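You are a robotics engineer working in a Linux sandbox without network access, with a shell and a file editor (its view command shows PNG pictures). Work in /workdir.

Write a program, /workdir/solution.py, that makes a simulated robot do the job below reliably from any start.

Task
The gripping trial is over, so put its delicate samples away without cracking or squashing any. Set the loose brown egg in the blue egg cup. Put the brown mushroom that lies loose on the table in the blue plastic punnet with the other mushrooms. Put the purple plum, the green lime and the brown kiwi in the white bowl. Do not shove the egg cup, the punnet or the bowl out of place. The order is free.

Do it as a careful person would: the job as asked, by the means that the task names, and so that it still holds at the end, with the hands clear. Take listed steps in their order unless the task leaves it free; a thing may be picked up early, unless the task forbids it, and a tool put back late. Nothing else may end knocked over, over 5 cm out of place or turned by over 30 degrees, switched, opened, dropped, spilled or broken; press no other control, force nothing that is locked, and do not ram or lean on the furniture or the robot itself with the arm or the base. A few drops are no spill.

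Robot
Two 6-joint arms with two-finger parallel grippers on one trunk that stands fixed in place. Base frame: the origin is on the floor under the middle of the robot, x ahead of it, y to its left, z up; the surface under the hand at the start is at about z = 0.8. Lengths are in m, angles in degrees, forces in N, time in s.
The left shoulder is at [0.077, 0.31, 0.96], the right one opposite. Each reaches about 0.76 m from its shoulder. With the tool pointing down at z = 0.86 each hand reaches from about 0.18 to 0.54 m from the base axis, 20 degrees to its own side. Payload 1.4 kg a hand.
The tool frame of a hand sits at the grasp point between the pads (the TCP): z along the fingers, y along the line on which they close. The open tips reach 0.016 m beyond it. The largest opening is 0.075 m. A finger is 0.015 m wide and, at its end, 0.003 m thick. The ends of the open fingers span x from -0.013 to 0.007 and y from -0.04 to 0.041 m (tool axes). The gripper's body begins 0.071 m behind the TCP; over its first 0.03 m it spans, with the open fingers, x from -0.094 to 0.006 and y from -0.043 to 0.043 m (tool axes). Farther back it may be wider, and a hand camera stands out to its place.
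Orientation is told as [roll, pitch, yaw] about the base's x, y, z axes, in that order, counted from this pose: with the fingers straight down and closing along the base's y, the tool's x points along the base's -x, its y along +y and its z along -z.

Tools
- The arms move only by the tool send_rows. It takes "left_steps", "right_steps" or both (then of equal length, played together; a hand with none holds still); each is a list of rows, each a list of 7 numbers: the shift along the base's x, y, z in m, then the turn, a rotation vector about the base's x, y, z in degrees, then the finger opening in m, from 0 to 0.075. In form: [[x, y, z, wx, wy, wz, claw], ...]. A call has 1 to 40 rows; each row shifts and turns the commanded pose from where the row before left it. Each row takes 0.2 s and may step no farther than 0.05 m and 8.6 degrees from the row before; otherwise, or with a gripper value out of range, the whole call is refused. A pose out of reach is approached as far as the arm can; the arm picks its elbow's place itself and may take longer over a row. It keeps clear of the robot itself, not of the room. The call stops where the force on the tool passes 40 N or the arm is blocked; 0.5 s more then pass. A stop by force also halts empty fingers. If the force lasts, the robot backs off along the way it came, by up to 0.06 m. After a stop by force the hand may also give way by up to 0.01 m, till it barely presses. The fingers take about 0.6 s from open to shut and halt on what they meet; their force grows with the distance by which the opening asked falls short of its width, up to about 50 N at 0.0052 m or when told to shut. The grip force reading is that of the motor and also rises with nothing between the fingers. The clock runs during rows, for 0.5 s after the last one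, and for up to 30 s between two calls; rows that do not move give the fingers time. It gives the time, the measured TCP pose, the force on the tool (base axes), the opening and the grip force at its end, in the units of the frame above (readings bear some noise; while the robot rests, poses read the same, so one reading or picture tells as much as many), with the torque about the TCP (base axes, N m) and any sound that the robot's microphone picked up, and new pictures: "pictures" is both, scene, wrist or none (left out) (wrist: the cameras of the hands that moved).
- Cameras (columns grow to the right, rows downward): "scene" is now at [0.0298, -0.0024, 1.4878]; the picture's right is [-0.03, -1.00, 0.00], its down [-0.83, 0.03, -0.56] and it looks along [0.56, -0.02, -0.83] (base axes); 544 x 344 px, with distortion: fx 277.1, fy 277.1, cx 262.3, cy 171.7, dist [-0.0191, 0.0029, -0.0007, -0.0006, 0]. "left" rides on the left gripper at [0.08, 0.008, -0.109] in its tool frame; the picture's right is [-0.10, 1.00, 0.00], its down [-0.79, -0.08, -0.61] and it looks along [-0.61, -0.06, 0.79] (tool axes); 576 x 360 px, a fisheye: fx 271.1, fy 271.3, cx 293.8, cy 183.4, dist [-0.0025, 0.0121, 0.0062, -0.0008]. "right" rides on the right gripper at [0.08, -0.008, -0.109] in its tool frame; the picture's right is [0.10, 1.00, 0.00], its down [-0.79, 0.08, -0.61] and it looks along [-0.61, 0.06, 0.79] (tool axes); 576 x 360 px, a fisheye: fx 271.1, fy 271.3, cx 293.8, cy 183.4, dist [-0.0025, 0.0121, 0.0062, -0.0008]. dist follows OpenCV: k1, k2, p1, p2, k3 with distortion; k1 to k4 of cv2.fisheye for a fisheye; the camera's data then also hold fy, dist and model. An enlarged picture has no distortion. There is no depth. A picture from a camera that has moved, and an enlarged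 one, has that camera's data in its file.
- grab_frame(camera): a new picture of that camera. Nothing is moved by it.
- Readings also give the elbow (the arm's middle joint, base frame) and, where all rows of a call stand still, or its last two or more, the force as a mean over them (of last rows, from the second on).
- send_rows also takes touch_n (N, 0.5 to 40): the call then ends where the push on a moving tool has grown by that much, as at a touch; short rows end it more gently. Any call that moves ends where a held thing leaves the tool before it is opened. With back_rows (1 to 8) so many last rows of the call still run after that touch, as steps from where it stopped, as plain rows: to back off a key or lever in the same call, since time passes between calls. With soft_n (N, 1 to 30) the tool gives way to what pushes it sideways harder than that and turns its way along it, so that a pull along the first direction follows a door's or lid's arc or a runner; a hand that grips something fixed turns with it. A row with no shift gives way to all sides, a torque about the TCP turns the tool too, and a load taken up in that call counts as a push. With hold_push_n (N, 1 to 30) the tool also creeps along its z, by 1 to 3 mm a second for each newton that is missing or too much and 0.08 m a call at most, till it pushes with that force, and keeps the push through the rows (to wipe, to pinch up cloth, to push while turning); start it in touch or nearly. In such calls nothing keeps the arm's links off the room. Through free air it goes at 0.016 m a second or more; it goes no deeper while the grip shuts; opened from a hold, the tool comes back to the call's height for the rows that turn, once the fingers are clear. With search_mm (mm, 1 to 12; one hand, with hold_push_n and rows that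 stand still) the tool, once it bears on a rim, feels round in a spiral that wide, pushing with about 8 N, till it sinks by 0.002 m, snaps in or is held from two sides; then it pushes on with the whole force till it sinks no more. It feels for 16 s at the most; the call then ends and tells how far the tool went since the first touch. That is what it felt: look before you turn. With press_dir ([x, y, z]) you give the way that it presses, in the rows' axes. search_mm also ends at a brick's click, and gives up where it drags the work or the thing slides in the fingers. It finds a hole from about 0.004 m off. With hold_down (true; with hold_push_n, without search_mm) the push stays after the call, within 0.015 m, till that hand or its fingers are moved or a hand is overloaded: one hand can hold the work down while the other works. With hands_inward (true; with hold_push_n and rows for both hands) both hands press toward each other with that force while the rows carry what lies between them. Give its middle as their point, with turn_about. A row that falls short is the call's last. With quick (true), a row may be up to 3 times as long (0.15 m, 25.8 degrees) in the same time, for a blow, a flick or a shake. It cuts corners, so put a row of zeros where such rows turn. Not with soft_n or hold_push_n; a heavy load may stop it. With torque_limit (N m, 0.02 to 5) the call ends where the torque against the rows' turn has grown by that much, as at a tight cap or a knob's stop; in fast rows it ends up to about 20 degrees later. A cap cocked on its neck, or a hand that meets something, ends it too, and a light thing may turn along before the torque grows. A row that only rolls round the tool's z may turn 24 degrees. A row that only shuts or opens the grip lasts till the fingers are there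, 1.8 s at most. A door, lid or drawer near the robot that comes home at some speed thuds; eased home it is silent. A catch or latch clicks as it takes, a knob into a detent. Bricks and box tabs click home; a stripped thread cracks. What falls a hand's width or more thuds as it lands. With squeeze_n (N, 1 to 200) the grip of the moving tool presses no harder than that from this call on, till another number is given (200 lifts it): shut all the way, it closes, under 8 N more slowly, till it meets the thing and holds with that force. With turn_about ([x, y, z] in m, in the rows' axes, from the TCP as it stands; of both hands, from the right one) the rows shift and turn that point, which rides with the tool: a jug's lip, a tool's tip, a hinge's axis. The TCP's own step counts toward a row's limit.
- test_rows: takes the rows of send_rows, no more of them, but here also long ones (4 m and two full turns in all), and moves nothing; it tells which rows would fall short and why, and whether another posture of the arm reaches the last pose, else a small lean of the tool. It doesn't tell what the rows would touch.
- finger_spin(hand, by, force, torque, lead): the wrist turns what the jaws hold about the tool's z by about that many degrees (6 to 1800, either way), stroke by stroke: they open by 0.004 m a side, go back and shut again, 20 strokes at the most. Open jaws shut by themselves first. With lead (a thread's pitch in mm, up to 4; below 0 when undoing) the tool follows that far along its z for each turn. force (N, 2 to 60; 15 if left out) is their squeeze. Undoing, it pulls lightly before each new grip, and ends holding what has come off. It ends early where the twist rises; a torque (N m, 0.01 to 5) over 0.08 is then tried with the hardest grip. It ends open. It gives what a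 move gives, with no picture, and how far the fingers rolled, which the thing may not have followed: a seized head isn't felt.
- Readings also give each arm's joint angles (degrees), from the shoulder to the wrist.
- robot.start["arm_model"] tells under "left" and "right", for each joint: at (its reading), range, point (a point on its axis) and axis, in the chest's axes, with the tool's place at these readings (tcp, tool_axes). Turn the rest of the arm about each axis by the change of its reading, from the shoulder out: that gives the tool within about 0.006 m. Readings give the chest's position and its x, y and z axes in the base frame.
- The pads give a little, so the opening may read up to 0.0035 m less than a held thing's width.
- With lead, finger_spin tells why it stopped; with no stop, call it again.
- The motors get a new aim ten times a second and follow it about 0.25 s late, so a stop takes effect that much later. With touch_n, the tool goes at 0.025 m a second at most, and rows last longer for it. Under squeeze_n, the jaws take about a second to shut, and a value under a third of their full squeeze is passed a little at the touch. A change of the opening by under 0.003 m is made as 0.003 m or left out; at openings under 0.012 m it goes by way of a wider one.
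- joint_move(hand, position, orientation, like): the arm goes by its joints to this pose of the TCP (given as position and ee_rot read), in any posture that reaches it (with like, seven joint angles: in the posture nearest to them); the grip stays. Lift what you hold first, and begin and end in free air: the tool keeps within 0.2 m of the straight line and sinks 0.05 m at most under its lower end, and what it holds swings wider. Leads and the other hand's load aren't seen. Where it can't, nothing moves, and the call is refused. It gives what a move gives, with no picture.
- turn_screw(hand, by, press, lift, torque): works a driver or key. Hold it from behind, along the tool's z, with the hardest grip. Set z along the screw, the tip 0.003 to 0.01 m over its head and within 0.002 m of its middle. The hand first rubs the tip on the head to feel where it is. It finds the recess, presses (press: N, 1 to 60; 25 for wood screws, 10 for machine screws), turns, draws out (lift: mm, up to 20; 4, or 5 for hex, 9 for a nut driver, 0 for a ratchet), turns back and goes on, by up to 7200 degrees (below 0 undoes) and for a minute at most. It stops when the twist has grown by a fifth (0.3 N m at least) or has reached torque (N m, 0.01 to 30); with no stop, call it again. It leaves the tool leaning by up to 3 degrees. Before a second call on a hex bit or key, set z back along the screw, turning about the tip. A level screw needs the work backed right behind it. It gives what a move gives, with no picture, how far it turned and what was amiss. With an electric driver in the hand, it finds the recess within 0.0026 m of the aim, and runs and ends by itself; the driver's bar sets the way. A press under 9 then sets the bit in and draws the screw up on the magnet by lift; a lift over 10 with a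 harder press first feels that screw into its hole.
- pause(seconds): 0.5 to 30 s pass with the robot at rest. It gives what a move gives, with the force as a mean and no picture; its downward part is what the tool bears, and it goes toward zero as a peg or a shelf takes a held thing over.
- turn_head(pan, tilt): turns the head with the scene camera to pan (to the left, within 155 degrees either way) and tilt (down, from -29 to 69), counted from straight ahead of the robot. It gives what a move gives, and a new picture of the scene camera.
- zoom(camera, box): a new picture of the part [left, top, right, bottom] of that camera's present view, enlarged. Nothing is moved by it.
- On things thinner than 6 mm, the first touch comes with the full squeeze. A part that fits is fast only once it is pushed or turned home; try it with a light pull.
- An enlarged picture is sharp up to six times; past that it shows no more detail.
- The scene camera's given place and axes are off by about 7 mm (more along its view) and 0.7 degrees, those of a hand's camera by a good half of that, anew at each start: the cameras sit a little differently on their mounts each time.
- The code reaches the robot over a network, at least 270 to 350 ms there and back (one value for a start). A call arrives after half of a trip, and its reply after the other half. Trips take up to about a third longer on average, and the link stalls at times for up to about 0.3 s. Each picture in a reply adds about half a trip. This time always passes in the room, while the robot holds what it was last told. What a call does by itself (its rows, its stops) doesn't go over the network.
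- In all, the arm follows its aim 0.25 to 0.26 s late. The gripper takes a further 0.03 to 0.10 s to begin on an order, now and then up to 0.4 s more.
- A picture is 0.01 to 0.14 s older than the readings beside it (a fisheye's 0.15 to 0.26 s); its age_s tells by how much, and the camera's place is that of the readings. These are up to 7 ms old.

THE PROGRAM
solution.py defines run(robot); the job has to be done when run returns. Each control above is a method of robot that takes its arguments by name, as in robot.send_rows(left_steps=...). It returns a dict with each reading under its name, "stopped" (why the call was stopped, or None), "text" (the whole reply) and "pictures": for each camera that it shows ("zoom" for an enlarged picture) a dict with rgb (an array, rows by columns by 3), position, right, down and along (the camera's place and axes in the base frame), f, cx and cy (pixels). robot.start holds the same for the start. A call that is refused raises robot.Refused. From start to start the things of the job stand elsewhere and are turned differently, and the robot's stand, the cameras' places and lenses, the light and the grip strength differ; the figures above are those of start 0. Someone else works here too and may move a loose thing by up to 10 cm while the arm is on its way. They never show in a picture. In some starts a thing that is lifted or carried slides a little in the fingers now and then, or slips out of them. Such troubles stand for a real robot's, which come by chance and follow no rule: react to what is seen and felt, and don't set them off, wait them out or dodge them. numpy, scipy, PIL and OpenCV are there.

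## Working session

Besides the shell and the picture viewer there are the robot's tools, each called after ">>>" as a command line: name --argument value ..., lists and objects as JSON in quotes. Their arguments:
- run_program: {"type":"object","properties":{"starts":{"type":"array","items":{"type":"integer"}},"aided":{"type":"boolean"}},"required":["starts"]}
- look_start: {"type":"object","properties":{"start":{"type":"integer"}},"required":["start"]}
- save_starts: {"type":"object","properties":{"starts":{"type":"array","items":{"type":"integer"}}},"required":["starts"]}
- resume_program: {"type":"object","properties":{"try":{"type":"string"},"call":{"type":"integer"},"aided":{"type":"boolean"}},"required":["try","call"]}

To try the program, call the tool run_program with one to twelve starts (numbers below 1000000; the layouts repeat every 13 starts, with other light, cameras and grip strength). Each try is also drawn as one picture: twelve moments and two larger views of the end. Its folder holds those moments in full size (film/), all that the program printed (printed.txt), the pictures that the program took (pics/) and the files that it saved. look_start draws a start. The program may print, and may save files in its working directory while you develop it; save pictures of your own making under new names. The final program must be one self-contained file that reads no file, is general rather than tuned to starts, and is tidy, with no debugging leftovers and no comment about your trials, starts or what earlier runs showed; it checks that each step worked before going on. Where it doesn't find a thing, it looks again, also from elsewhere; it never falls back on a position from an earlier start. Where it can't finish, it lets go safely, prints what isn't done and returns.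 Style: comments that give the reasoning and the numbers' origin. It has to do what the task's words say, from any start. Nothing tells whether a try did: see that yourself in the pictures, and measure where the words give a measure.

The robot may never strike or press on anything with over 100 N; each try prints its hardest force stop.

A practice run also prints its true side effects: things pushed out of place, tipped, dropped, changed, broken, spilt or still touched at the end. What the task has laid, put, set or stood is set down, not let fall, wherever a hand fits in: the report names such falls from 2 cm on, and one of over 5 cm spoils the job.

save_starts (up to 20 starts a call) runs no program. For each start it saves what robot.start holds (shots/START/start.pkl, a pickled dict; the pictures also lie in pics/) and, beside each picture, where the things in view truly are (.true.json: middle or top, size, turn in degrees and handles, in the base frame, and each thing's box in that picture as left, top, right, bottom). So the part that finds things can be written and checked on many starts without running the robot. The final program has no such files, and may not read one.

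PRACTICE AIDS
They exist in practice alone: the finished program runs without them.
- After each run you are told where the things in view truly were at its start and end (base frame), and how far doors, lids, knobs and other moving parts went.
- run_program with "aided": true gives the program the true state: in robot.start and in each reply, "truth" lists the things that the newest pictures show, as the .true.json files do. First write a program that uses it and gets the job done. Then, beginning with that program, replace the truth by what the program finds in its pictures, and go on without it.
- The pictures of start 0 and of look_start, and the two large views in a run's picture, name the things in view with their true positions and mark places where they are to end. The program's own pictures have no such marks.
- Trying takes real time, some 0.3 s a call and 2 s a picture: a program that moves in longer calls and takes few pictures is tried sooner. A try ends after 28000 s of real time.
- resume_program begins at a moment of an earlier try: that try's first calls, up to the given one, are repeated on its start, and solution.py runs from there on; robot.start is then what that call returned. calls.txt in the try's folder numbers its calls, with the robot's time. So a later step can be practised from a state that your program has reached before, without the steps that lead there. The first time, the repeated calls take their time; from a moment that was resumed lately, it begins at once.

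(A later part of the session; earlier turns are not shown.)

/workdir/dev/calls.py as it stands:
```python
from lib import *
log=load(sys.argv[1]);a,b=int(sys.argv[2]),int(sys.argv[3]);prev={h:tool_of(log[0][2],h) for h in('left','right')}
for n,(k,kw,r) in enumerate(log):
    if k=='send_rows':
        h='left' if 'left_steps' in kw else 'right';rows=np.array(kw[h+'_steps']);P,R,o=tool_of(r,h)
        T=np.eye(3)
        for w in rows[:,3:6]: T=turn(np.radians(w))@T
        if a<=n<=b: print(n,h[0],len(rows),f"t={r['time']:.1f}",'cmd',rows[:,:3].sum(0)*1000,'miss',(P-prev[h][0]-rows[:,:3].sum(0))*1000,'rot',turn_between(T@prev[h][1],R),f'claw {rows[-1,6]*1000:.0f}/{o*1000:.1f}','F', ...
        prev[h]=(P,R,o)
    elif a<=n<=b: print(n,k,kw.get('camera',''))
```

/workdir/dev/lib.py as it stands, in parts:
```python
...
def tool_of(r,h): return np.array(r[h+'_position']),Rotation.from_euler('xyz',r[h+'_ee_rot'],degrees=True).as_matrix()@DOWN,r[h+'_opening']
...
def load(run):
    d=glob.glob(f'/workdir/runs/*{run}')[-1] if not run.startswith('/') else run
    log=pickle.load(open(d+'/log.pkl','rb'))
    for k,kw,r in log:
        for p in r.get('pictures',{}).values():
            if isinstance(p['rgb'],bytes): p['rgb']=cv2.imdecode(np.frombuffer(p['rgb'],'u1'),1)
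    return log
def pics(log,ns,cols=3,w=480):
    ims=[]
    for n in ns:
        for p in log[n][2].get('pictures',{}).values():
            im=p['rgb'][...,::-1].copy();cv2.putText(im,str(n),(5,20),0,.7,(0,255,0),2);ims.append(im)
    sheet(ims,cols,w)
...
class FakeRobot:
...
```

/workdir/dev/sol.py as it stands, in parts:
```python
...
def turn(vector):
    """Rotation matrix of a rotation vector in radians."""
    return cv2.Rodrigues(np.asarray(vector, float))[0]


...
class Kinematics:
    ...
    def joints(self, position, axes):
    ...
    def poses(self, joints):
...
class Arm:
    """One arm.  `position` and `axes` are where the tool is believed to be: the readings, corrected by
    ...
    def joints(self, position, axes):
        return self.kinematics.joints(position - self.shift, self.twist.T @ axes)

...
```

View /workdir/start0/pics/000_scene.png

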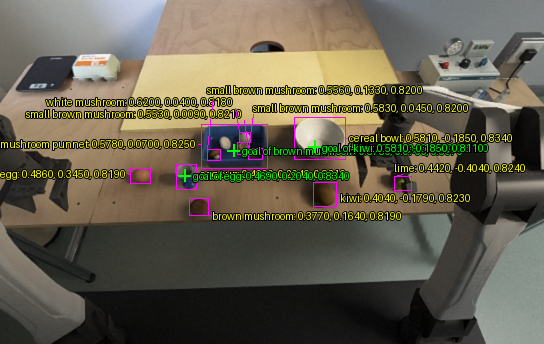

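```bash
cd /workdir/dev; cat fr.py; echo ----; cat fr2.py; echo ---; cat fr3.py; ls ../runs/*/log.pkl; python calls.py 008_start0 1 62 | cut -c1-170
```

```text
from lib import *
np.set_printoptions(precision=2)
def series(run):
    log=load(run);A={h:Arm(FakeRobot(log),h) for h in('left','right')};cmd={h:tool_of(log[0][2],h)[:2] for h in A};out={h:[] for h in A}
    for n,(k,kw,r) in enumerate(log):
        if k=='send_rows':
            h='left' if 'left_steps' in kw else 'right';rows=np.array(kw[h+'_steps']);P,R=cmd[h];K=A[h].kinematics;Q=[K.joints(P,R)]
            for w in rows: P=P+w[:3];R=turn(np.radians(w[3:6]))@R;Q.append(K.joints(P,R))
            cmd[h]=P,R;j=np.array(r[h+'_joint angles'])[[0,1,3,4,5,6]]*[-1,1,1,1,1,1]
            out[h].append((n,np.array(Q),K.joints(*tool_of(r,h)[:2]),j,r))
    return out
if __name__=='__main__':
    out=series('008_start0');prev=None
    for n,Q,q,j,r in out['right'][:42]:
        if prev is not None: print(n,len(Q)-1,'dcmd',(Q[-1]-Q[0]).round(1),'dq',(q-prev).round(1),'err',(Q[-1]-q).round(2))
        prev=q
    print(q,j)
----
from fr import *
out=series('008_start0');K=Arm(FakeRobot(load('008_start0')),'right').kinematics
L=[x for x in out['right'] if x[0]<148]+[x for x in out['left'] if x[0]<333];E=np.array([Q[-1]-q for n,Q,q,j,r in L]);D=np.array([Q[-1]-Q[0] for n,Q,q,j,r in L]);N=np.array([len(Q)-1 for n,Q,*_ in L])
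W,H=330,260;im=np.full((2*H,4*W,3),255,'u1')
for j in range(4):
  for row,sel in enumerate((N[1:]<=1,(N[1:]>1)&(N[1:]<9))):
    x=(E[:-1,j]+D[1:,j])[sel];y=E[1:,j][sel];z=np.abs(D[1:]).sum(1)[sel]<1e-3
    cv2.line(im,(j*W,row*H+H//2),(j*W+W-10,row*H+H//2),(180,)*3);cv2.line(im,(j*W+W//2,row*H),(j*W+W//2,row*H+H),(180,)*3);cv2.line(im,(j*W+W//2-30,row*H+H//2+70),(j*W+W//2+30,row*H+H//2-70),(180,)*3)
    for a,b,c in zip(x,y,z): cv2.circle(im,(int(j*W+W/2+np.clip(a,-5,5)*30),int(row*H+H/2-b*70)),2,(0,0,255) if c else (0,0,0),-1)
cv2.imwrite('m1.png',im)
---
from fr import *
log=load('008_start0');cmd=tool_of(log[0][2],'right')[:2];s=''
for n,(k,kw,r) in enumerate(log[:300]):
    if k=='send_rows' and 'right_steps' in kw:
        P,R=cmd
        for w in np.array(kw['right_steps']): P=P+w[:3];R=turn(np.radians(w[3:6]))@R
        cmd=P,R;p,a,o=tool_of(r,'right');e=(P-p)*1000
        if n>70: s+=f"{n}/{len(kw['right_steps'])}:{e[0]:.0f},{e[1]:.0f},{e[2]:.0f} "
print(s);print(log[29][2]['text']);print(log[36][2]['text'][:300]);print(set(l.split(':')[0][:150] for k,kw,r in log if k=='send_rows' for l in r['text'].split('\n')))
../runs/002_start0/log.pkl
../runs/003_start0/log.pkl
../runs/005_start0/log.pkl
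../runs/005_start11/log.pkl
../runs/005_start6/log.pkl
../runs/007_start11/log.pkl
../runs/008_start0/log.pkl
1 l 1 t=1.1 cmd [ 0.  0. 11.] miss [-2.6 -1.  -5.1] rot [-0.5  0.8  0.1] claw 75/74.9 F [-1.0, -0.2, -1.9] 
2 l 10 t=3.9 cmd [-99.1  93.8  82.5] miss [ 1.1 -0.8  3.8] rot [ 1.1  0.  -0.5] claw 75/74.9 F [0.9, -1.2, -1.8] 
3 r 2 t=5.2 cmd [ 0.   0.  17.6] miss [-2.8  0.8 -6.6] rot [-0.   1.1 -0. ] claw 75/74.9 F [0.6, 0.4, -2.0] 
4 r 14 t=8.8 cmd [-144.8 -298.    84.3] miss [2.1 0.9 7.5] rot [-1.2 -0.6  0.1] claw 75/74.9 F [-2.8, 4.1, -2.2] 
5 turn_head 
6 zoom scene
7 zoom scene
8 zoom scene
9 zoom scene
10 zoom scene
11 zoom scene
12 zoom scene
13 zoom scene
14 r 19 t=21.3 cmd [144.4 411.9 -84.9] miss [ 0.8 -1.6 -1.7] rot [ 0.2  1.  -0.3] claw 74/74.9 F [0.3, -1.3, -0.1] 
15 grab_frame right
16 zoom right
17 r 2 t=24.0 cmd [ 3.5 11.   0. ] miss [-1.1  0.4 -1.4] rot [ 0.2 -0.1 -0.3] claw 74/74.9 F [3.9, 0.2, 1.1] 
18 r 6 t=26.0 cmd [  1.1  -0.4 -35.8] miss [2.3 0.6 7.5] rot [ 0.5 -0.9  0.2] claw 74/74.9 F [-0.9, -0.7, 1.7] 
19 r 2 t=27.3 cmd [-2.3 -0.6 -7.5] miss [-0.6  0.4 -1. ] rot [-0.1  0.2  0.1] claw 74/74.9 F [-0.2, 0.7, 1.3] 
20 grab_frame right
21 zoom right
22 r 2 t=30.0 cmd [ 0.9 -0.9  1.3] miss [-2.4 -1.3 -3.9] rot [-0.1 -0.1  0.4] claw 74/74.9 F [-4.3, -1.8, -0.2] 
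23 r 1 t=31.0 cmd [2.4 1.3 3.9] miss [0.2 0.2 1.6] rot [ 0.1 -0.2  0. ] claw 74/74.9 F [-7.4, -4.1, -1.5] 
24 r 6 t=33.0 cmd [ -0.2  -0.2 -36.6] miss [3.7 2.1 3.8] rot [ 0.1 -0.3  0.2] claw 74/74.9 F [1.9, 0.0, 2.3] 
25 r 1 t=34.1 cmd [-3.7 -2.1 -3.8] miss [-2.  -0.6 -3.4] rot [-0.2  0.7 -0.2] claw 74/74.9 F [-2.2, -0.8, 0.2] 
26 r 1 t=35.1 cmd [2.  0.6 3.4] miss [-1.5 -0.7 -1.2] rot [-0.   0.1 -0.1] claw 74/74.9 F [-5.5, -1.9, 0.2] 
27 r 1 t=36.1 cmd [1.5 0.7 1.2] miss [ 0.3  0.5 -0.2] rot [ 0.1 -0.2 -0. ] claw 74/74.9 F [-5.1, -3.0, 1.2] 
28 grab_frame right
29 r 1 t=39.6 cmd [0. 0. 0.] miss [ 1.9 -0.1 -0.7] rot [-0.3 -0.1 -0.1] claw 0/50.7 F [0.1, -0.3, 1.2] 
30 r 13 t=43.0 cmd [ 0.   0.  85.5] miss [ -2.3  -1.9 -10.4] rot [-0.6  1.5 -0.1] claw 0/50.3 F [1.1, 0.6, -3.1] 
31 r 2 t=45.0 cmd [ 0.   0.  10.2] miss [-0.6  1.   0.6] rot [0.  0.  0.1] claw 0/50.3 F [0.4, -0.1, -3.4] 
32 r 14 t=48.6 cmd [196.  -12.1   4.5] miss [-3.4 -1.8  6.1] rot [-0.3 -0.3  0.2] claw 0/50.3 F [-2.1, -0.3, -0.1] 
33 grab_frame right
34 r 1 t=51.4 cmd [11.5  4.1  0. ] miss [0.7 0.  2.2] rot [ 0.5 -0.4  0.2] claw 0/50.3 F [2.6, 0.3, -0.8] 
35 r 7 t=53.7 cmd [ -0.7  -0.  -41.8] miss [3.6 0.4 4.8] rot [ 0.1 -0.4 -0.1] claw 0/50.3 F [-0.4, -0.1, 0.8] 
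36 r 1 t=54.8 cmd [-3.6 -0.4 -4.8] miss [ -3.4  -0.8 -11. ] rot [-0.3  1.3 -0.2] claw 0/50.3 F [-6.3, -1.6, -1.2] 
37 r 2 t=56.1 cmd [ 3.4  0.8 11. ] miss [0.5 0.4 1.4] rot [ 0.1 -0.5  0. ] claw 0/50.3 F [-6.8, -2.2, -2.3] 
38 grab_frame right
39 r 6 t=59.4 cmd [ 0.   0.  34.5] miss [ 1.1  0.3 -3.5] rot [-0.1  0.3 -0. ] claw 0/50.3 F [-3.1, -0.6, -2.9] 
40 r 33 t=66.8 cmd [-190.5  101.6   -1. ] miss [ 5.  -1.4  1.8] rot [-1.4  0.3  0.2] claw 0/50.3 F [5.2, 1.3, -0.6] 
41 grab_frame right
42 zoom right
43 r 2 t=69.6 cmd [14.4  4.9  0. ] miss [-2.6  1.9  5.9] rot [-0.1 -0.5 -0.4] claw 0/50.3 F [-9.0, -3.4, -2.7] 
44 r 10 t=72.4 cmd [  2.6  -1.9 -60.6] miss [1.6 1.1 5.6] rot [-0.1 -0.6 -0.1] claw 0/50.3 F [0.4, 1.2, 0.4] 
45 r 1 t=73.5 cmd [-1.6 -1.1 -5.6] miss [ 0.3 -1.  -1.7] rot [-0.1  0.2  0. ] claw 0/50.3 F [2.3, 1.0, 0.3] 
46 grab_frame right
47 zoom right
48 r 1 t=76.2 cmd [-2.9 -1.1  1.6] miss [-1.3 -0.6 -5.4] rot [-0.1  0.5  0.1] claw 0/50.3 F [3.4, 2.6, 0.6] 
49 r 1 t=77.2 cmd [1.3 0.6 5.4] miss [-2.6 -1.6 -3.2] rot [-0.2  0.5  0. ] claw 0/50.3 F [-3.8, 0.0, -1.1] 
50 r 1 t=78.2 cmd [2.6 1.6 3.2] miss [ 1.4 -0.1  3.2] rot [ 0.2 -0.6 -0. ] claw 0/50.3 F [-8.5, -2.7, -2.4] 
51 r 1 t=79.3 cmd [-1.4  0.1 -3.2] miss [2.5 1.4 3.2] rot [ 0.1 -0.4  0.1] claw 0/50.3 F [0.5, -1.0, 2.0] 
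52 r 5 t=81.2 cmd [ -2.5  -1.4 -33.2] miss [1.3 0.7 4.2] rot [ 0.2 -0.3  0.2] claw 0/50.3 F [-0.6, -0.3, -0.2] 
53 r 1 t=82.3 cmd [-1.3 -0.7 -4.2] miss [-0.4  0.1 -1.2] rot [-0.1  0.2  0. ] claw 0/50.3 F [-0.6, -0.7, 0.3] 
54 grab_frame right
55 r 1 t=83.8 cmd [0. 0. 0.] miss [ 0.   0.4 -0.3] rot [ 0.2 -0.  -0.1] claw 62/62.4 F [1.9, 0.6, 1.1] 
56 r 7 t=86.1 cmd [ 0.  0. 45.] miss [ -3.2  -1.3 -11.1] rot [-0.5  1.4  0.1] claw 62/62.4 F [-1.4, 0.5, -3.2] 
57 r 3 t=87.6 cmd [ 0.   0.  42.2] miss [-0.7 -1.4  0.6] rot [ 0.  -0.  -0.1] claw 62/62.4 F [-0.7, -0.4, -1.5] 
58 r 22 t=92.8 cmd [-166.1 -501.5   76.9] miss [4.6 3.9 1.6] rot [ 1.9 -0.2 -0.4] claw 62/62.4 F [2.4, -3.4, 0.7] 
59 turn_head 
60 zoom scene
61 zoom scene
62 zoom scene
```

```bash
cd /workdir/dev; cat > fr4.py <<'E'
from lib import *
from scipy.optimize import least_squares
np.set_printoptions(precision=2)
def series(run):
    log=load(run);A={h:Arm(FakeRobot(log),h) for h in('left','right')};cmd={h:tool_of(log[0][2],h)[:2] for h in A};out=[];prev={h:A[h].kinematics.joints(*cmd[h]) for h in A};bad=set()
    for n,(k,kw,r) in enumerate(log):
        if k=='send_rows':
          for h in A:
            if h+'_steps' not in kw: continue
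            rows=np.array(kw[h+'_steps']);P,R=cmd[h];K=A[h].kinematics;Q=[K.joints(P,R)]
            for w in rows: P=P+w[:3];R=turn(np.radians(w[3:6]))@R;Q.append(K.joints(P,R))
            cmd[h]=P,R;q=K.joints(*tool_of(r,h)[:2])
            if 'reach' in r['text'] or r['stopped'] or 'short' in r['text']: bad.add(h)
            if h not in bad: out.append((n,h,np.array(Q),prev[h],q,K,np.abs(rows[:,:6]).sum()>0))
            prev[h]=q
        elif k=='joint_move': bad.add(kw['hand'])
    return out
def predict(Q,q,lo,hi):
    for c in Q[1:]: q=np.clip(q,c-hi,c-lo)
    return q
def report(S,lo,hi):
    E=np.array([(K.poses(np.array([predict(Q,p,lo,hi),q]))[0]*[[1],[-1]]).sum(0)*1000 for n,h,Q,p,q,K,m in S])
    E0=np.array([(K.poses(np.array([p+Q[-1]-Q[0],q]))[0]*[[1],[-1]]).sum(0)*1000 for n,h,Q,p,q,K,m in S])
    N=np.array([len(s[2])-1 for s in S])
    for nm,sel in(('short',N<=2),('mid',(N>2)&(N<11)),('long',N>=11)):
        if sel.any(): print('   ',nm,sel.sum(),'play rms',np.sqrt((E[sel]**2).mean(0)),'naive',np.sqrt((E0[sel]**2).mean(0)))
if __name__=='__main__':
  for run in sys.argv[1:]:
   for hand in ('left','right'):
    S=[s for s in series(run) if s[1]==hand and s[-1]]
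    if len(S)<6: continue
    f=lambda x:np.concatenate([predict(Q,p,x[:6],x[6:])-q for n,h,Q,p,q,K,m in S])
    x=least_squares(f,[-.15,-1,-.7,-.5,-.5,-.5,.15,.6,.5,.5,.5,.5],loss='soft_l1',f_scale=.1).x
    print(run,hand,len(S),'lo',x[:6],'hi',x[6:],'rms',np.sqrt((f(x).reshape(-1,6)**2).mean(0)));report(S,x[:6],x[6:])
E
python fr4.py 008_start0 005_start0 005_start6 005_start11 007_start11 002_start0 003_start0
```

```text
008_start0 left 49 lo [-0.15 -0.72 -0.98 -0.46 -0.33 -0.35] hi [0.15 0.63 0.36 0.37 0.42 0.32] rms [0.07 0.23 0.39 0.41 0.11 0.08]
    short 28 play rms [0.98 0.74 2.09] naive [1.5  0.79 3.27]
    mid 13 play rms [1.22 0.44 2.05] naive [2.18 1.01 8.7 ]
    long 8 play rms [1.56 1.21 2.17] naive [2.24 1.58 9.66]
008_start0 right 85 lo [-0.15 -1.17 -0.61 -0.35 -0.38 -0.32] hi [0.17 0.39 0.4  0.35 0.4  0.37] rms [0.07 0.21 0.39 0.29 0.14 0.13]
    short 46 play rms [1.5  0.69 1.76] naive [1.62 0.95 3.58]
    mid 24 play rms [1.53 0.7  2.01] naive [2.02 1.13 7.67]
    long 15 play rms [1.57 1.19 2.42] naive [3.41 2.25 8.58]Traceback (most recent call last):
  File "/workdir/dev/fr4.py", line 30, in <module>
    S=[s for s in series(run) if s[1]==hand and s[-1]]
                  ~~~~~~^^^^^
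  File "/workdir/dev/fr4.py", line 5, in series
    log=load(run);A={h:Arm(FakeRobot(log),h) for h in('left','right')};cmd={h:tool_of(log[0][2],h)[:2] for h in A};out=[];prev={h:A[h].kinematics.joints(*cmd[h]) for h in A};bad=set()
  File "/workdir/dev/lib.py", line 23, in load
    for k,kw,r in log:
        ^^^^^^
ValueError: not enough values to unpack (expected 3, got 2)
```

```bash
cd /workdir/dev; cat > fr5.py <<'E'
from fr4 import *
S=[s for s in series('008_start0') if s[1]=='right']
for n,h,Q,p,q,K,m in S[2:75]:
    print(n,len(Q)-1,'q',q[1:4].round(0),'dcmd',(Q[-1]-Q[0])[1:4].round(1),'dq',(q-p)[1:4].round(1),'lag',(Q[-1]-q)[1:4])
E
python fr5.py | sed 's/  */ /g'
```

```text
14 19 q [26. 90. 60.] dcmd [ -3.5 24.1 -24.2] dq [ -2.1 22.5 -23.2] lag [-0.67 0.71 -0.67]
17 2 q [26. 91. 58.] dcmd [ 0.2 -0.4 -1.2] dq [-0.1 0.3 -1.7] lag [-0.41 0.04 -0.11]
18 6 q [27. 95. 51.] dcmd [ 2.5 4.8 -7.1] dq [ 1.5 4.3 -6.8] lag [ 0.53 0.5 -0.48]
19 2 q [28. 97. 50.] dcmd [ 0.1 1.7 -1.8] dq [ 0.2 1.7 -1.8] lag [ 0.4 0.46 -0.5 ]
22 2 q [28. 96. 50.] dcmd [ 1.2 -2. 2.1] dq [ 0.9 -0.6 1. ] lag [ 0.71 -0.96 0.66]
23 1 q [28. 95. 52.] dcmd [ 0.3 -1.4 1.1] dq [ 0. -1.4 1.2] lag [ 0.97 -0.93 0.58]
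24 6 q [32. 97. 45.] dcmd [ 3.3 3.8 -6.9] dq [ 3.4 2.6 -6.2] lag [ 0.83 0.24 -0.09]
25 1 q [32. 99. 44.] dcmd [-0.4 1.7 -1.3] dq [ 0.1 1.8 -1.1] lag [ 0.31 0.16 -0.21]
26 1 q [32. 99. 45.] dcmd [ 0.1 -1. 0.9] dq [-0. -0.5 0.6] lag [ 0.42 -0.33 0.08]
27 1 q [32. 98. 45.] dcmd [ 0.2 -0.6 0.4] dq [ 0.1 -0.5 0.2] lag [ 0.49 -0.47 0.34]
29 1 q [32. 98. 45.] dcmd [0. 0. 0.] dq [ 0.4 -0.4 0. ] lag [ 0.11 -0.02 0.32]
30 13 q [28. 87. 62.] dcmd [ -5.8 -11.5 17.3] dq [ -4.4 -11. 17. ] lag [-1.25 -0.58 0.63]
31 2 q [28. 85. 64.] dcmd [-0.3 -1.9 2.2] dq [-0.5 -1.8 2.3] lag [-1.11 -0.65 0.56]
32 14 q [39. 70. 35.] dcmd [ 12.8 -15.4 -30.3] dq [ 11.3 -15.1 -29.3] lag [ 0.41 -1.01 -0.4 ]
34 1 q [43. 62. 39.] dcmd [ 4.4 -7.9 4.5] dq [ 4. -7.4 3.9] lag [ 0.85 -1.5 0.17]
35 7 q [45. 68. 32.] dcmd [ 1.4 7. -7.8] dq [ 1.8 5.3 -7. ] lag [ 0.39 0.2 -0.67]
36 1 q [45. 71. 30.] dcmd [-0.7 2.4 -1.6] dq [ 0.1 3. -1.7] lag [-0.42 -0.39 -0.57]
37 2 q [45. 68. 32.] dcmd [ 0.4 -3.3 2.9] dq [ 0. -2.7 2.2] lag [ 0. -1. 0.13]
39 6 q [45. 61. 40.] dcmd [-0.7 -6.6 7.3] dq [-0.2 -6.9 7.4] lag [-0.54 -0.74 0.1 ]
40 33 q [34. 73. 74.] dcmd [-10.6 13. 34.7] dq [-10.1 12.4 34.1] lag [-1.03 -0.11 0.62]
43 2 q [39. 66. 78.] dcmd [ 5.4 -8.3 4.1] dq [ 4.3 -8. 4.5] lag [ 0.02 -0.38 0.26]
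44 10 q [41. 74. 67.] dcmd [ 2.7 9.4 -11.7] dq [ 2.4 8.6 -11.1] lag [ 0.37 0.4 -0.32]
45 1 q [41. 76. 66.] dcmd [-0.1 1.6 -1.4] dq [ 0.1 1.5 -1.4] lag [ 0.14 0.41 -0.29]
48 1 q [41. 77. 66.] dcmd [-0.7 0.8 0. ] dq [-0.1 1.1 -0.3] lag [-0.42 0.05 0.07]
49 1 q [41. 76. 67.] dcmd [ 0. -1.3 1.3] dq [-0. -0.5 1. ] lag [-0.38 -0.81 0.39]
50 1 q [41. 75. 67.] dcmd [ 0.6 -1.7 1.1] dq [ 0.1 -1.6 1. ] lag [ 0.13 -0.89 0.56]
51 1 q [41. 75. 67.] dcmd [-0.1 1. -0.8] dq [ 0. -0. -0.4] lag [-0.01 0.1 0.1 ]
52 5 q [42. 80. 61.] dcmd [ 1.4 5.4 -6.9] dq [ 1.1 4.9 -6.4] lag [ 0.26 0.63 -0.36]
53 1 q [42. 81. 60.] dcmd [ 0. 1. -1.] dq [ 0.2 1. -1. ] lag [ 0.07 0.67 -0.41]
55 1 q [42. 81. 59.] dcmd [0. 0. 0.] dq [-0.1 0.2 -0.3] lag [ 0.12 0.48 -0.15]
56 7 q [41. 75. 68.] dcmd [-2.9 -5.6 8.5] dq [-1.5 -5.3 8.3] lag [-1.26 0.12 0.08]
57 3 q [39. 69. 76.] dcmd [-1.3 -7.5 8.8] dq [-1.9 -6.7 8.5] lag [-0.68 -0.7 0.33]
58 22 q [31. 64. 87.] dcmd [-8.3 -4.3 10.9] dq [-8. -4.9 11.1] lag [-1.04 -0.08 0.12]
63 31 q [39. 66. 74.] dcmd [ 8.7 2.5 -13.3] dq [ 7.6 2. -13. ] lag [ 0.1 0.43 -0.19]
66 2 q [36. 72. 69.] dcmd [-3.6 5.8 -5.2] dq [-2.6 5.9 -5.2] lag [-0.89 0.41 -0.2 ]
67 7 q [36. 80. 59.] dcmd [ 0.7 9.1 -10.9] dq [ 0.1 8.5 -10.4] lag [-0.22 1.07 -0.68]
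68 2 q [36. 82. 57.] dcmd [-0.1 1.9 -1.9] dq [-0. 1.9 -1.8] lag [-0.3 1.08 -0.73]
71 2 q [37. 82. 58.] dcmd [ 1.3 -2.1 1.8] dq [ 0.5 -0.3 0.6] lag [ 0.5 -0.63 0.45]
72 1 q [37. 80. 58.] dcmd [ 0.6 -1.4 0.8] dq [ 0.7 -1.6 0.9] lag [ 0.42 -0.39 0.39]
73 6 q [40. 83. 53.] dcmd [ 2.6 4.1 -6.3] dq [ 2.8 3.1 -5.8] lag [ 0.22 0.62 -0.19]
74 1 q [40. 85. 51.] dcmd [-0.4 1.4 -1. ] dq [-0.1 1.7 -1.2] lag [-0.14 0.34 0.02]
75 1 q [40. 85. 52.] dcmd [-0. -0.9 0.9] dq [ 0. -0.1 0.5] lag [-0.18 -0.47 0.38]
76 1 q [40. 83. 53.] dcmd [ 0.4 -1.6 1.2] dq [ 0. -1.7 1. ] lag [ 0.22 -0.39 0.57]
78 1 q [40. 83. 53.] dcmd [0. 0. 0.] dq [ 0. -0.2 0.3] lag [ 0.2 -0.24 0.22]
79 13 q [38. 70. 71.] dcmd [ -3.9 -13.3 17.2] dq [ -2.2 -13.4 17.3] lag [-1.45 -0.16 0.09]
80 2 q [38. 67. 73.] dcmd [-0. -2.6 2.6] dq [-0.3 -2.1 2.4] lag [-1.21 -0.61 0.29]
81 40 q [38. 70. 37.] dcmd [ 1.2 3.7 -37.1] dq [ 0. 3. -36.] lag [ 0.01 0.13 -0.86]
84 2 q [43. 62. 40.] dcmd [ 5.1 -8.6 3.4] dq [ 5.1 -8.1 2.7] lag [-0.01 -0.31 -0.2 ]
85 7 q [44. 70. 31.] dcmd [ 1.1 8. -8.9] dq [ 1. 7.9 -8.6] lag [ 0.07 -0.22 -0.5 ]
87 6 q [44. 65. 38.] dcmd [-1. -5.9 7. ] dq [-0. -5.2 6.4] lag [-0.95 -0.9 0.09]
88 16 q [35. 71. 65.] dcmd [-9. 6.7 27.2] dq [-8.7 5.7 27.1] lag [-1.27 0.1 0.2 ]
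91 1 q [35. 71. 64.] dcmd [-0.3 0.5 -1.4] dq [-0.2 0.1 -0.8] lag [-1.42 0.5 -0.46]
92 10 q [35. 82. 51.] dcmd [ 1.7 11.1 -13.3] dq [ 0.2 11. -13.1] lag [ 0.06 0.67 -0.62]
93 2 q [35. 84. 48.] dcmd [ 0.3 2.1 -2.4] dq [ 0.3 2.2 -2.4] lag [ 0.07 0.58 -0.64]
96 2 q [38. 82. 51.] dcmd [ 2.3 -3.7 3.2] dq [ 2.1 -2.4 2.1] lag [ 0.22 -0.78 0.43]
97 1 q [38. 80. 52.] dcmd [ 0.3 -1.6 1.3] dq [ 0.2 -1.6 1.2] lag [ 0.3 -0.82 0.58]
98 5 q [39. 83. 46.] dcmd [ 1.9 4. -5.8] dq [ 1.7 3.4 -5.3] lag [ 0.57 -0.29 0.06]
99 1 q [39. 84. 45.] dcmd [ 0.1 0.9 -1. ] dq [ 0.1 0.8 -0.9] lag [ 0.56 -0.22 0. ]
101 1 q [39. 84. 45.] dcmd [0. 0. 0.] dq [-0. 0.1 -0.1] lag [ 0.58 -0.33 0.09]
102 7 q [38. 79. 54.] dcmd [-2.9 -5.8 8.7] dq [-1.2 -5.7 8.2] lag [-1.16 -0.41 0.52]
103 3 q [37. 73. 61.] dcmd [-1.2 -6.2 7.4] dq [-1.1 -5.8 6.9] lag [-1.25 -0.75 0.95]
104 23 q [29. 67. 84.] dcmd [-8.2 -4.6 22.6] dq [-8.3 -5.7 23.3] lag [-1.17 0.38 0.19]
109 19 q [31. 82. 65.] dcmd [ 2.9 14.2 -19.3] dq [ 1.6 14.6 -19.3] lag [ 0.1 -0.03 0.24]
112 1 q [32. 79. 67.] dcmd [ 1.9 -2.8 2.3] dq [ 1.6 -2.6 2.1] lag [ 0.4 -0.28 0.35]
113 7 q [35. 85. 58.] dcmd [ 2.5 6.5 -8.9] dq [ 2.6 5.5 -8.2] lag [ 0.26 0.75 -0.26]
114 1 q [35. 86. 58.] dcmd [-0.4 1.5 -1.1] dq [-0.1 1.5 -0.9] lag [-0.08 0.77 -0.38]
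117 1 q [35. 87. 57.] dcmd [-1.1 1.1 -1. ] dq [-0.1 1.1 -0.7] lag [-1.11 0.8 -0.6 ]
118 2 q [35. 86. 58.] dcmd [ 0.1 -1.7 1.6] dq [ 0.1 -1. 1.2] lag [-1.07 0.06 -0.25]
119 1 q [35. 85. 59.] dcmd [ 0.4 -1.3 0.9] dq [ 0. -1.4 0.8] lag [-0.67 0.19 -0.2 ]
120 1 q [35. 85. 58.] dcmd [-0.2 1. -0.8] dq [ 0. 0.2 -0.5] lag [-0.85 1.01 -0.49]
121 6 q [35. 92. 49.] dcmd [ 1.6 6.2 -8.5] dq [ 0.3 7. -8.9] lag [ 0.45 0.31 -0.08]
122 1 q [36. 92. 48.] dcmd [ 0.4 0.7 -1.1] dq [ 0.6 0.4 -1.1] lag [ 0.27 0.63 -0.13]
124 1 q [36. 93. 48.] dcmd [0. 0. 0.] dq [ 0.1 0.4 -0.3] lag [0.2 0.18 0.14]
```

```bash
cd /workdir/dev; cat > fill.py <<'E'
from lib import *
for k in range(13):
    T=json.load(open(f'/workdir/shots/{k}/pics/000_scene.true.json'))
    T=T['things'] if isinstance(T,dict) else T
    p=[t for t in T if t['name']=='mushroom punnet']
    if not p: continue
    c=np.array(p[0]['centre'])
    if k==0:
        for t in T:
            if 'mushroom' in t['name']: print({a:b for a,b in t.items() if a not in('box','corners')})
    print(k,' '.join(f"{t['name'][:5]}{((np.array(t['centre'])-[c[0],c[1],.8])*1000).round(0).astype(int)}" for t in T if 'mushroom' in t['name'] and t['name'] not in('mushroom punnet','brown mushroom')))
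E
python fill.py; cat t.py; grep -n "punnet cpu\|ARRIVED punnet" -A1 ../runs/008_start0/notes.txt | cut -c1-220 | head -20
```

```text
{'name': 'brown mushroom', 'centre': [0.377, 0.164, 0.819], 'size': [0.049, 0.048, 0.038], 'yaw': -33.0, 'tilt': 0, 'foot_top_z': [0.8, 0.838]}
{'name': 'mushroom punnet', 'centre': [0.578, 0.07, 0.825], 'size': [0.18, 0.13, 0.05], 'yaw': -90.0, 'tilt': 0, 'foot_top_z': [0.8, 0.85]}
{'name': 'small brown mushroom', 'centre': [0.553, 0.009, 0.821], 'size': [0.045, 0.044, 0.035], 'yaw': -50.0, 'tilt': 166, 'foot_top_z': [0.798, 0.844]}
{'name': 'small brown mushroom', 'centre': [0.583, 0.045, 0.82], 'size': [0.04, 0.041, 0.032], 'yaw': 42.0, 'tilt': 161, 'foot_top_z': [0.797, 0.843]}
{'name': 'white mushroom', 'centre': [0.62, 0.04, 0.818], 'size': [0.039, 0.038, 0.03], 'yaw': -132.0, 'tilt': 53, 'foot_top_z': [0.791, 0.845]}
{'name': 'small brown mushroom', 'centre': [0.556, 0.133, 0.82], 'size': [0.042, 0.045, 0.034], 'yaw': 109.0, 'tilt': 52, 'foot_top_z': [0.785, 0.855]}
0 small[-25 -61  21] small[  5 -25  20] white[ 42 -30  18] small[-22  63  20]
1 small[-22  63  20] white[20 35 19] small[-25 -61  21] small[  5 -25  20] white[ 42 -30  18]
2 small[-25 -61  21]
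3 small[-22  63  20] white[20 35 19] small[  5 -25  20] small[-25 -61  21] white[ 42 -30  18]
4 small[-22  63  20] white[20 35 19] small[  5 -25  20] small[-25 -61  21] white[ 42 -30  18]
5 small[-22  63  20] white[20 35 19] small[-25 -61  21] small[  5 -25  20] white[ 42 -30  18]
6 small[-25 -61  21] small[  5 -25  20] small[-22  63  20] white[ 42 -30  18]
7 small[-22  63  20] white[20 35 19] small[-25 -61  21] small[  5 -25  20] white[ 42 -30  18]
8 small[-22  63  20] small[-25 -61  21]
9 small[-22  63  20] small[-25 -61  21] white[20 35 19]
10 small[-22  63  20] white[20 35 19] small[  5 -25  20] small[-25 -61  21] white[ 42 -30  18]
11 small[-22  63  20] white[20 35 19] small[  5 -24  20] small[-26 -61  21] white[ 42 -30  18]
12 small[-25 -61  21] small[  5 -25  20] white[ 42 -30  18]
from lib import *
from pnp import NM,truth_things
# offline: spotting on start pictures
for k in range(0,26):
    r=pickle.load(open(f'/workdir/shots/{k}/start.pkl','rb'));W=truth_things(json.load(open(f'/workdir/shots/{k}/pics/000_scene.true.json'))['things'])
    p=Picture(r['pictures']['scene']);V=spot_vessels(p);L=spot_loose(p,list(HOME),[v for v in V.values() if v.name!=CUP]);A={**V,**L}
    print(k,' '.join(f"{n[:5]}:"+('MISS' if n not in A else 'extra' if n not in W else '%d,%d'%tuple((A[n].position-W[n].position)[:2]*1000)) for n in [*VESSELS,*HOME] if n in A or n in W))
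232:#320 t=517 look left punnet cpu0.4 at[520.7  75.7 914.6][-11.  31.  -4.] shift[-11.5 -13.3  -1.6] twist[-3.5 -2.7  3. ] h0/d-0 err[-0.4 -7.1  0.2] held[-9.3 -0.8  5.4] err[ -4.9 -10.1 -11.3]
233-        fit punne:48/1.2/0 bowl:32/30.0/1 kiwi:60/0.8/0
--
235:#323 t=523 look left punnet cpu0.3 at[541.4  70.8 883.2][-10.  28.   1.] shift[-12.5 -11.9  -1.8] twist[-3.  -3.1  3.1] h0/d-0 err[-0.4 -6.7  0.2] held[-11.8  -1.9   9. ] err[ -1.4 -10.5 -11.3]
236:#328 t=531 ARRIVED punnet cpu3.3 at[538.6  77.3 852. ][-9. 29. -0.]
237-      release [552.9  73.  849.8] h45/d-19 err[ -1.1  -9.  -12.2] true [554.  82. 862.] 20
--
258:#358 t=580 look left punnet cpu0.2 at[604.7  77.8 930.7][-25.  47.  -7.] shift[ -3.5 -12.8   5.8] twist[-2.2 -2.4  1. ] h0/d-0 err[-1.9 -7.7  0. ] held[ 5.7 -1.5  5.5] err[58.8  0.5 94.1]
259-        fit punne:30/0.3/1 plum:53/1.2/1
--
261:#363 t=587 look left punnet cpu0.2 at[600.3  69.  894.3][-26.  54.  -0.] shift[ -4.7 -12.9   8.6] twist[-3.4 -3.3  0.3] h-0/d-0 err[-1.  -7.5  0. ] held[ 7.7 -1.8  2.8] err[52.5 -6.8 57.4]
262:#367 t=594 ARRIVED punnet cpu1.9 at[600.3  67.7 858.4][-25.  52.   0.]
263-      release [597.2  67.1 850.6] h-46/d45 err[52.2 -7.9 21.6] true [545.  75. 829.] 53
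```

```bash
cd /workdir/dev; cat > v1.py <<'E'
from lib import *
log=load('008_start0');pics(log,[33,128,173,319,320,357],3,576)
E
python v1.py; grep -c . ../runs/008_start0/notes.txt; grep "look.*held" ../runs/008_start0/notes.txt | sed 's/ cpu.*held/ held/' | tr '\n' ';' | cut -c1-3000
```

```text
550
#33 t=49 look right bowl held[0.2 0.4 3.7] err[ 3.2 -9.4 -1.3];#42 t=67 look right None held[1.9 0.6 1.8] err[-18.3  -7.7   0.1];#47 t=74 look right None held[1.6 0.2 1.4] err[-14.1  -6.7  -0.1];#83 t=137 look right bowl held[0.3 0.3 6.7] err[-8.3 -5.2  0.6];#90 t=150 look right None held[-1.1  0.3  8.3] err[-7.9 -3.9  4.4];#95 t=157 look right None held[-0.8  0.1  8. ] err[-8.5 -6.2  3.7];#128 t=212 look right bowl held[-3.5 -0.4  9.3] err[ 4.6 -4.7 -6.4];#136 t=226 look right None held[-2.7  0.4  6.5] err[ -5.5 -12.7 -15.5];#140 t=232 look right None held[-1.4  1.   5.4] err[ -3.4 -12.3 -17.3];#173 t=281 look right bowl held[-3.8  0.3 14.4] err[ 2.4 -4.3 -5.5];#183 t=299 look right None held[-6.3  1.  18.5] err[  0.6 -13.2 -16.7];#188 t=306 look right None held[-5.3  0.3 17.9] err[  1.9 -12.4 -17.6];#222 t=360 look right bowl held[-3.1  0.2  9.8] err[ -8.8 -11.2   3. ];#232 t=376 look right None held[-1.3 -0.1  9.4] err[-11.2  -7.1   2. ];#237 t=384 look right None held[-1.3  0.3  8.8] err[-11.5  -6.8   1.4];#272 t=438 look right bowl held[-2.2 -0.8 13.4] err[-8.7 -9.7 -0.4];#282 t=454 look right None held[-1.1 -0.3 13.5] err[-9.8 -8.6 -2.2];#287 t=461 look right None held[-0.5 -0.3 12.5] err[-14.9  -6.8  -1.5];#320 t=517 look left punnet held[-9.3 -0.8  5.4] err[ -4.9 -10.1 -11.3];#323 t=523 look left punnet held[-11.8  -1.9   9. ] err[ -1.4 -10.5 -11.3];#358 t=580 look left punnet held[ 5.7 -1.5  5.5] err[58.8  0.5 94.1];#363 t=587 look left punnet held[ 7.7 -1.8  2.8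] err[52.5 -6.8 57.4];#401 t=648 look right bowl held[-7.2 -0.4  3.6] err[ 1.  -9.3 -2.1];#411 t=663 look right None held[-7.4 -0.   4.4] err[-7.2 -6.2  4.3];#416 t=669 look right None held[-6.7  0.3  4.3] err[-8.3 -8.9  4. ];#448 t=724 look right bowl held[-1.8 -0.4 -1. ] err[-2.1 -8.8 -1.7];#458 t=738 look right None held[-1.1 -0.3 -6.6] err[-14.    2.9  15.3];#463 t=746 look right None held[-0.8 -0.  -3. ] err[-16.1  -1.1   9.7];#496 t=801 look right bowl held[-1.9 -0.6 10.2] err[ 5.9 -6.5 -5.1];#504 t=816 look right None held[ 2.1 -0.2  2.7] err[-4.7 -9.  -3.1];#509 t=823 look right None held[ 1.4 -0.2  2.2] err[-4.5 -8.4 -3.3];#545 t=884 look right bowl held[ 0.1 -0.2  9.9] err[ 4.1 -5.2 -4.1];#553 t=899 look right None held[ 0.1  1.  10.7] err[  2.   -9.  -10.3];#557 t=905 look right None held[1.6 0.5 9.7] err[ 1.4 -6.7 -8.7];#588 t=954 look right bowl held[-3.3 -0.4 16.6] err[-14.   -8.8   2.7];#591 t=959 look right bowl held[-3.8 -0.1 17.3] err[-13.5  -9.9   2.6];#630 t=1019 look right bowl held[-4.5  0.   2.8] err[-2.3 -6.5 -2.5];#633 t=1024 look right bowl held[-4.2 -0.3  4.2] err[-0.7 -5.4 -3.7];#661 t=1073 look right bowl held[-8.8 -0.1  1.2] err[-9.9 10.6  0.8];#668 t=1085 look right None held[-11.5   0.4   8.4] err[-6.2  5.6 -5. ];#674 t=1093 look right None held[-11.3   1.2   8.9] err[-5.9  6.2 -5.2];#709 t=1149 look right None held[-2.5  0.4  0.7] err[-5.9  1.7 -1. ];#713 t=1154 look right None held[-0.9  0.4  1.1] err[-6.8  2.7 -0.8];
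```

View /workdir/dev/m1.png

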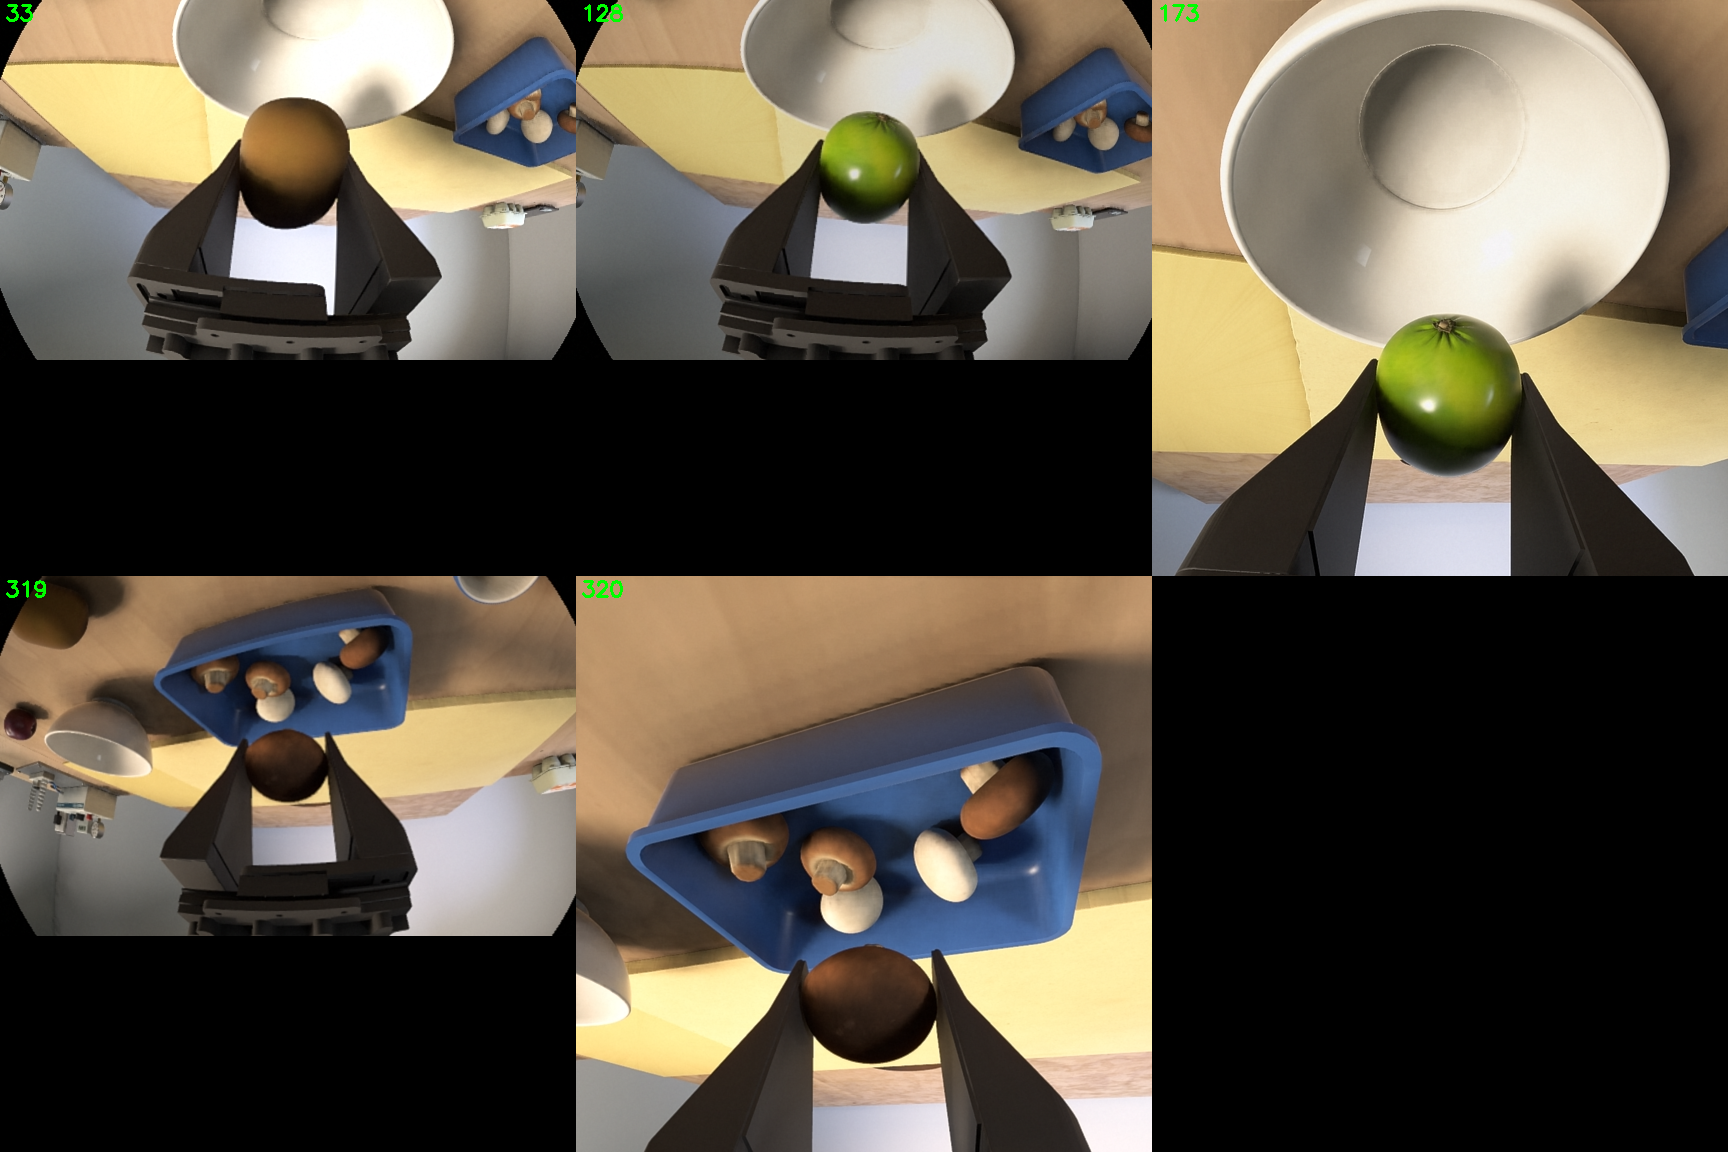

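```bash
cd /workdir/dev; cat > fr6.py <<'E'
from lib import *
from scipy.optimize import least_squares
np.set_printoptions(precision=2)
def series(run):
    log=load(run);A={h:Arm(FakeRobot(log),h) for h in('left','right')};out={h:[] for h in A};prev={h:tool_of(log[0][2],h)[:2] for h in A}
    for n,(k,kw,r) in enumerate(log):
        if k=='send_rows':
          for h in A:
            if h+'_steps' not in kw: continue
            rows=np.array(kw[h+'_steps']);P,R=prev[h];K=A[h].kinematics;Q=[K.joints(P,R)]
            for w in rows: P=P+w[:3];R=turn(np.radians(w[3:6]))@R;Q.append(K.joints(P,R))
            prev[h]=tool_of(r,h)[:2];q=K.joints(*prev[h])
            ok=not('reach' in r['text'] or r['stopped'] or 'short' in r['text'])
            out[h].append((n,np.array(Q),q,K,ok))
    return out
def sim(S,lo,hi,al):
    lag=np.zeros(6);E=[];skip=0
    for n,Q,q,K,ok in S:
        p=Q[0]
        for c in Q[1:]+lag: p=np.clip(p,c-hi,c-lo)
        if not ok: skip=2
        E.append((p-q)*(skip==0));skip=max(0,skip-1)
        lag=np.clip(Q[-1]+lag-p+(1-al)*(p-q),-1.5,1.5)
    return np.array(E)
for run in sys.argv[1:]:
  O=series(run)
  for h,S in O.items():
    x=least_squares(lambda x:sim(S,-x,x,.5).ravel(),[.15,.8,.6,.4,.4,.4],loss='soft_l1',f_scale=.2).x;print(run,h,len(S),'half band',x)
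    N=np.array([len(s[1])-1 for s in S])
    for al,b in((0.15,x),(.3,x),(.5,x),(1,x),(1,0*x)):
        E=sim(S,-b,b,al);C=np.array([np.diff(s[3].poses(np.array([s[2],s[2]+e]))[0],axis=0)[0] for s,e in zip(S,E)])*1000
        print('  al',al,'short',np.sqrt((C[N<=2]**2).mean(0)),'mid',np.sqrt((C[(N>2)&(N<11)]**2).mean(0)),'long',np.sqrt((C[N>10]**2).mean(0)))
E
python fr6.py 008_start0; python fr6.py 007_start11 005_start6 2>&1 | grep -v "al 0.15\|al 0.3"
```

```text
008_start0 left 53 half band [0.17 0.68 0.53 0.34 0.35 0.26]
  al 0.15 short [0.88 0.92 2.4 ] mid [1.38 1.25 2.7 ] long [1.3  2.38 3.98]
  al 0.3 short [0.66 0.66 2.05] mid [1.09 0.98 2.51] long [1.28 2.26 4.37]
  al 0.5 short [0.59 0.55 1.78] mid [0.91 0.87 2.4 ] long [1.3  2.16 4.46]
  al 1 short [0.74 0.68 1.78] mid [0.98 0.77 2.75] long [1.41 1.88 4.48]
  al 1 short [1.43 0.73 3.07] mid [2.16 0.98 8.72] long [2.61 1.82 9.15]
008_start0 right 412 half band [0.27 0.76 0.49 0.35 0.36 0.28]
  al 0.15 short [2.24 2.08 2.77] mid [1.77 1.86 2.97] long [2.09 2.05 3.63]
  al 0.3 short [1.87 1.47 2.16] mid [1.68 1.27 2.45] long [2.   1.83 3.54]
  al 0.5 short [1.55 1.06 1.77] mid [1.72 1.   2.28] long [2.   1.78 3.68]
  al 1 short [1.3  0.82 1.77] mid [1.87 1.03 2.46] long [2.01 1.82 4.03]
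  al 1 short [1.63 0.91 3.33] mid [2.71 1.3  6.82] long [3.08 2.44 9.16]
Traceback (most recent call last):
  File "/workdir/dev/fr6.py", line 26, in <module>
    O=series(run)
  File "/workdir/dev/fr6.py", line 5, in series
    log=load(run);A={h:Arm(FakeRobot(log),h) for h in('left','right')};out={h:[] for h in A};prev={h:tool_of(log[0][2],h)[:2] for h in A}
                       ~~~^^^^^^^^^^^^^^^^^^
  File "/workdir/dev/sol.py", line 628, in __init__
    self.kinematics = Kinematics(robot.start["arm_model"][side], np.array(robot.start["chest position"]))
                                 ~~~~~~~~~~~^^^^^^^^^^^^^
KeyError: 'arm_model'
```

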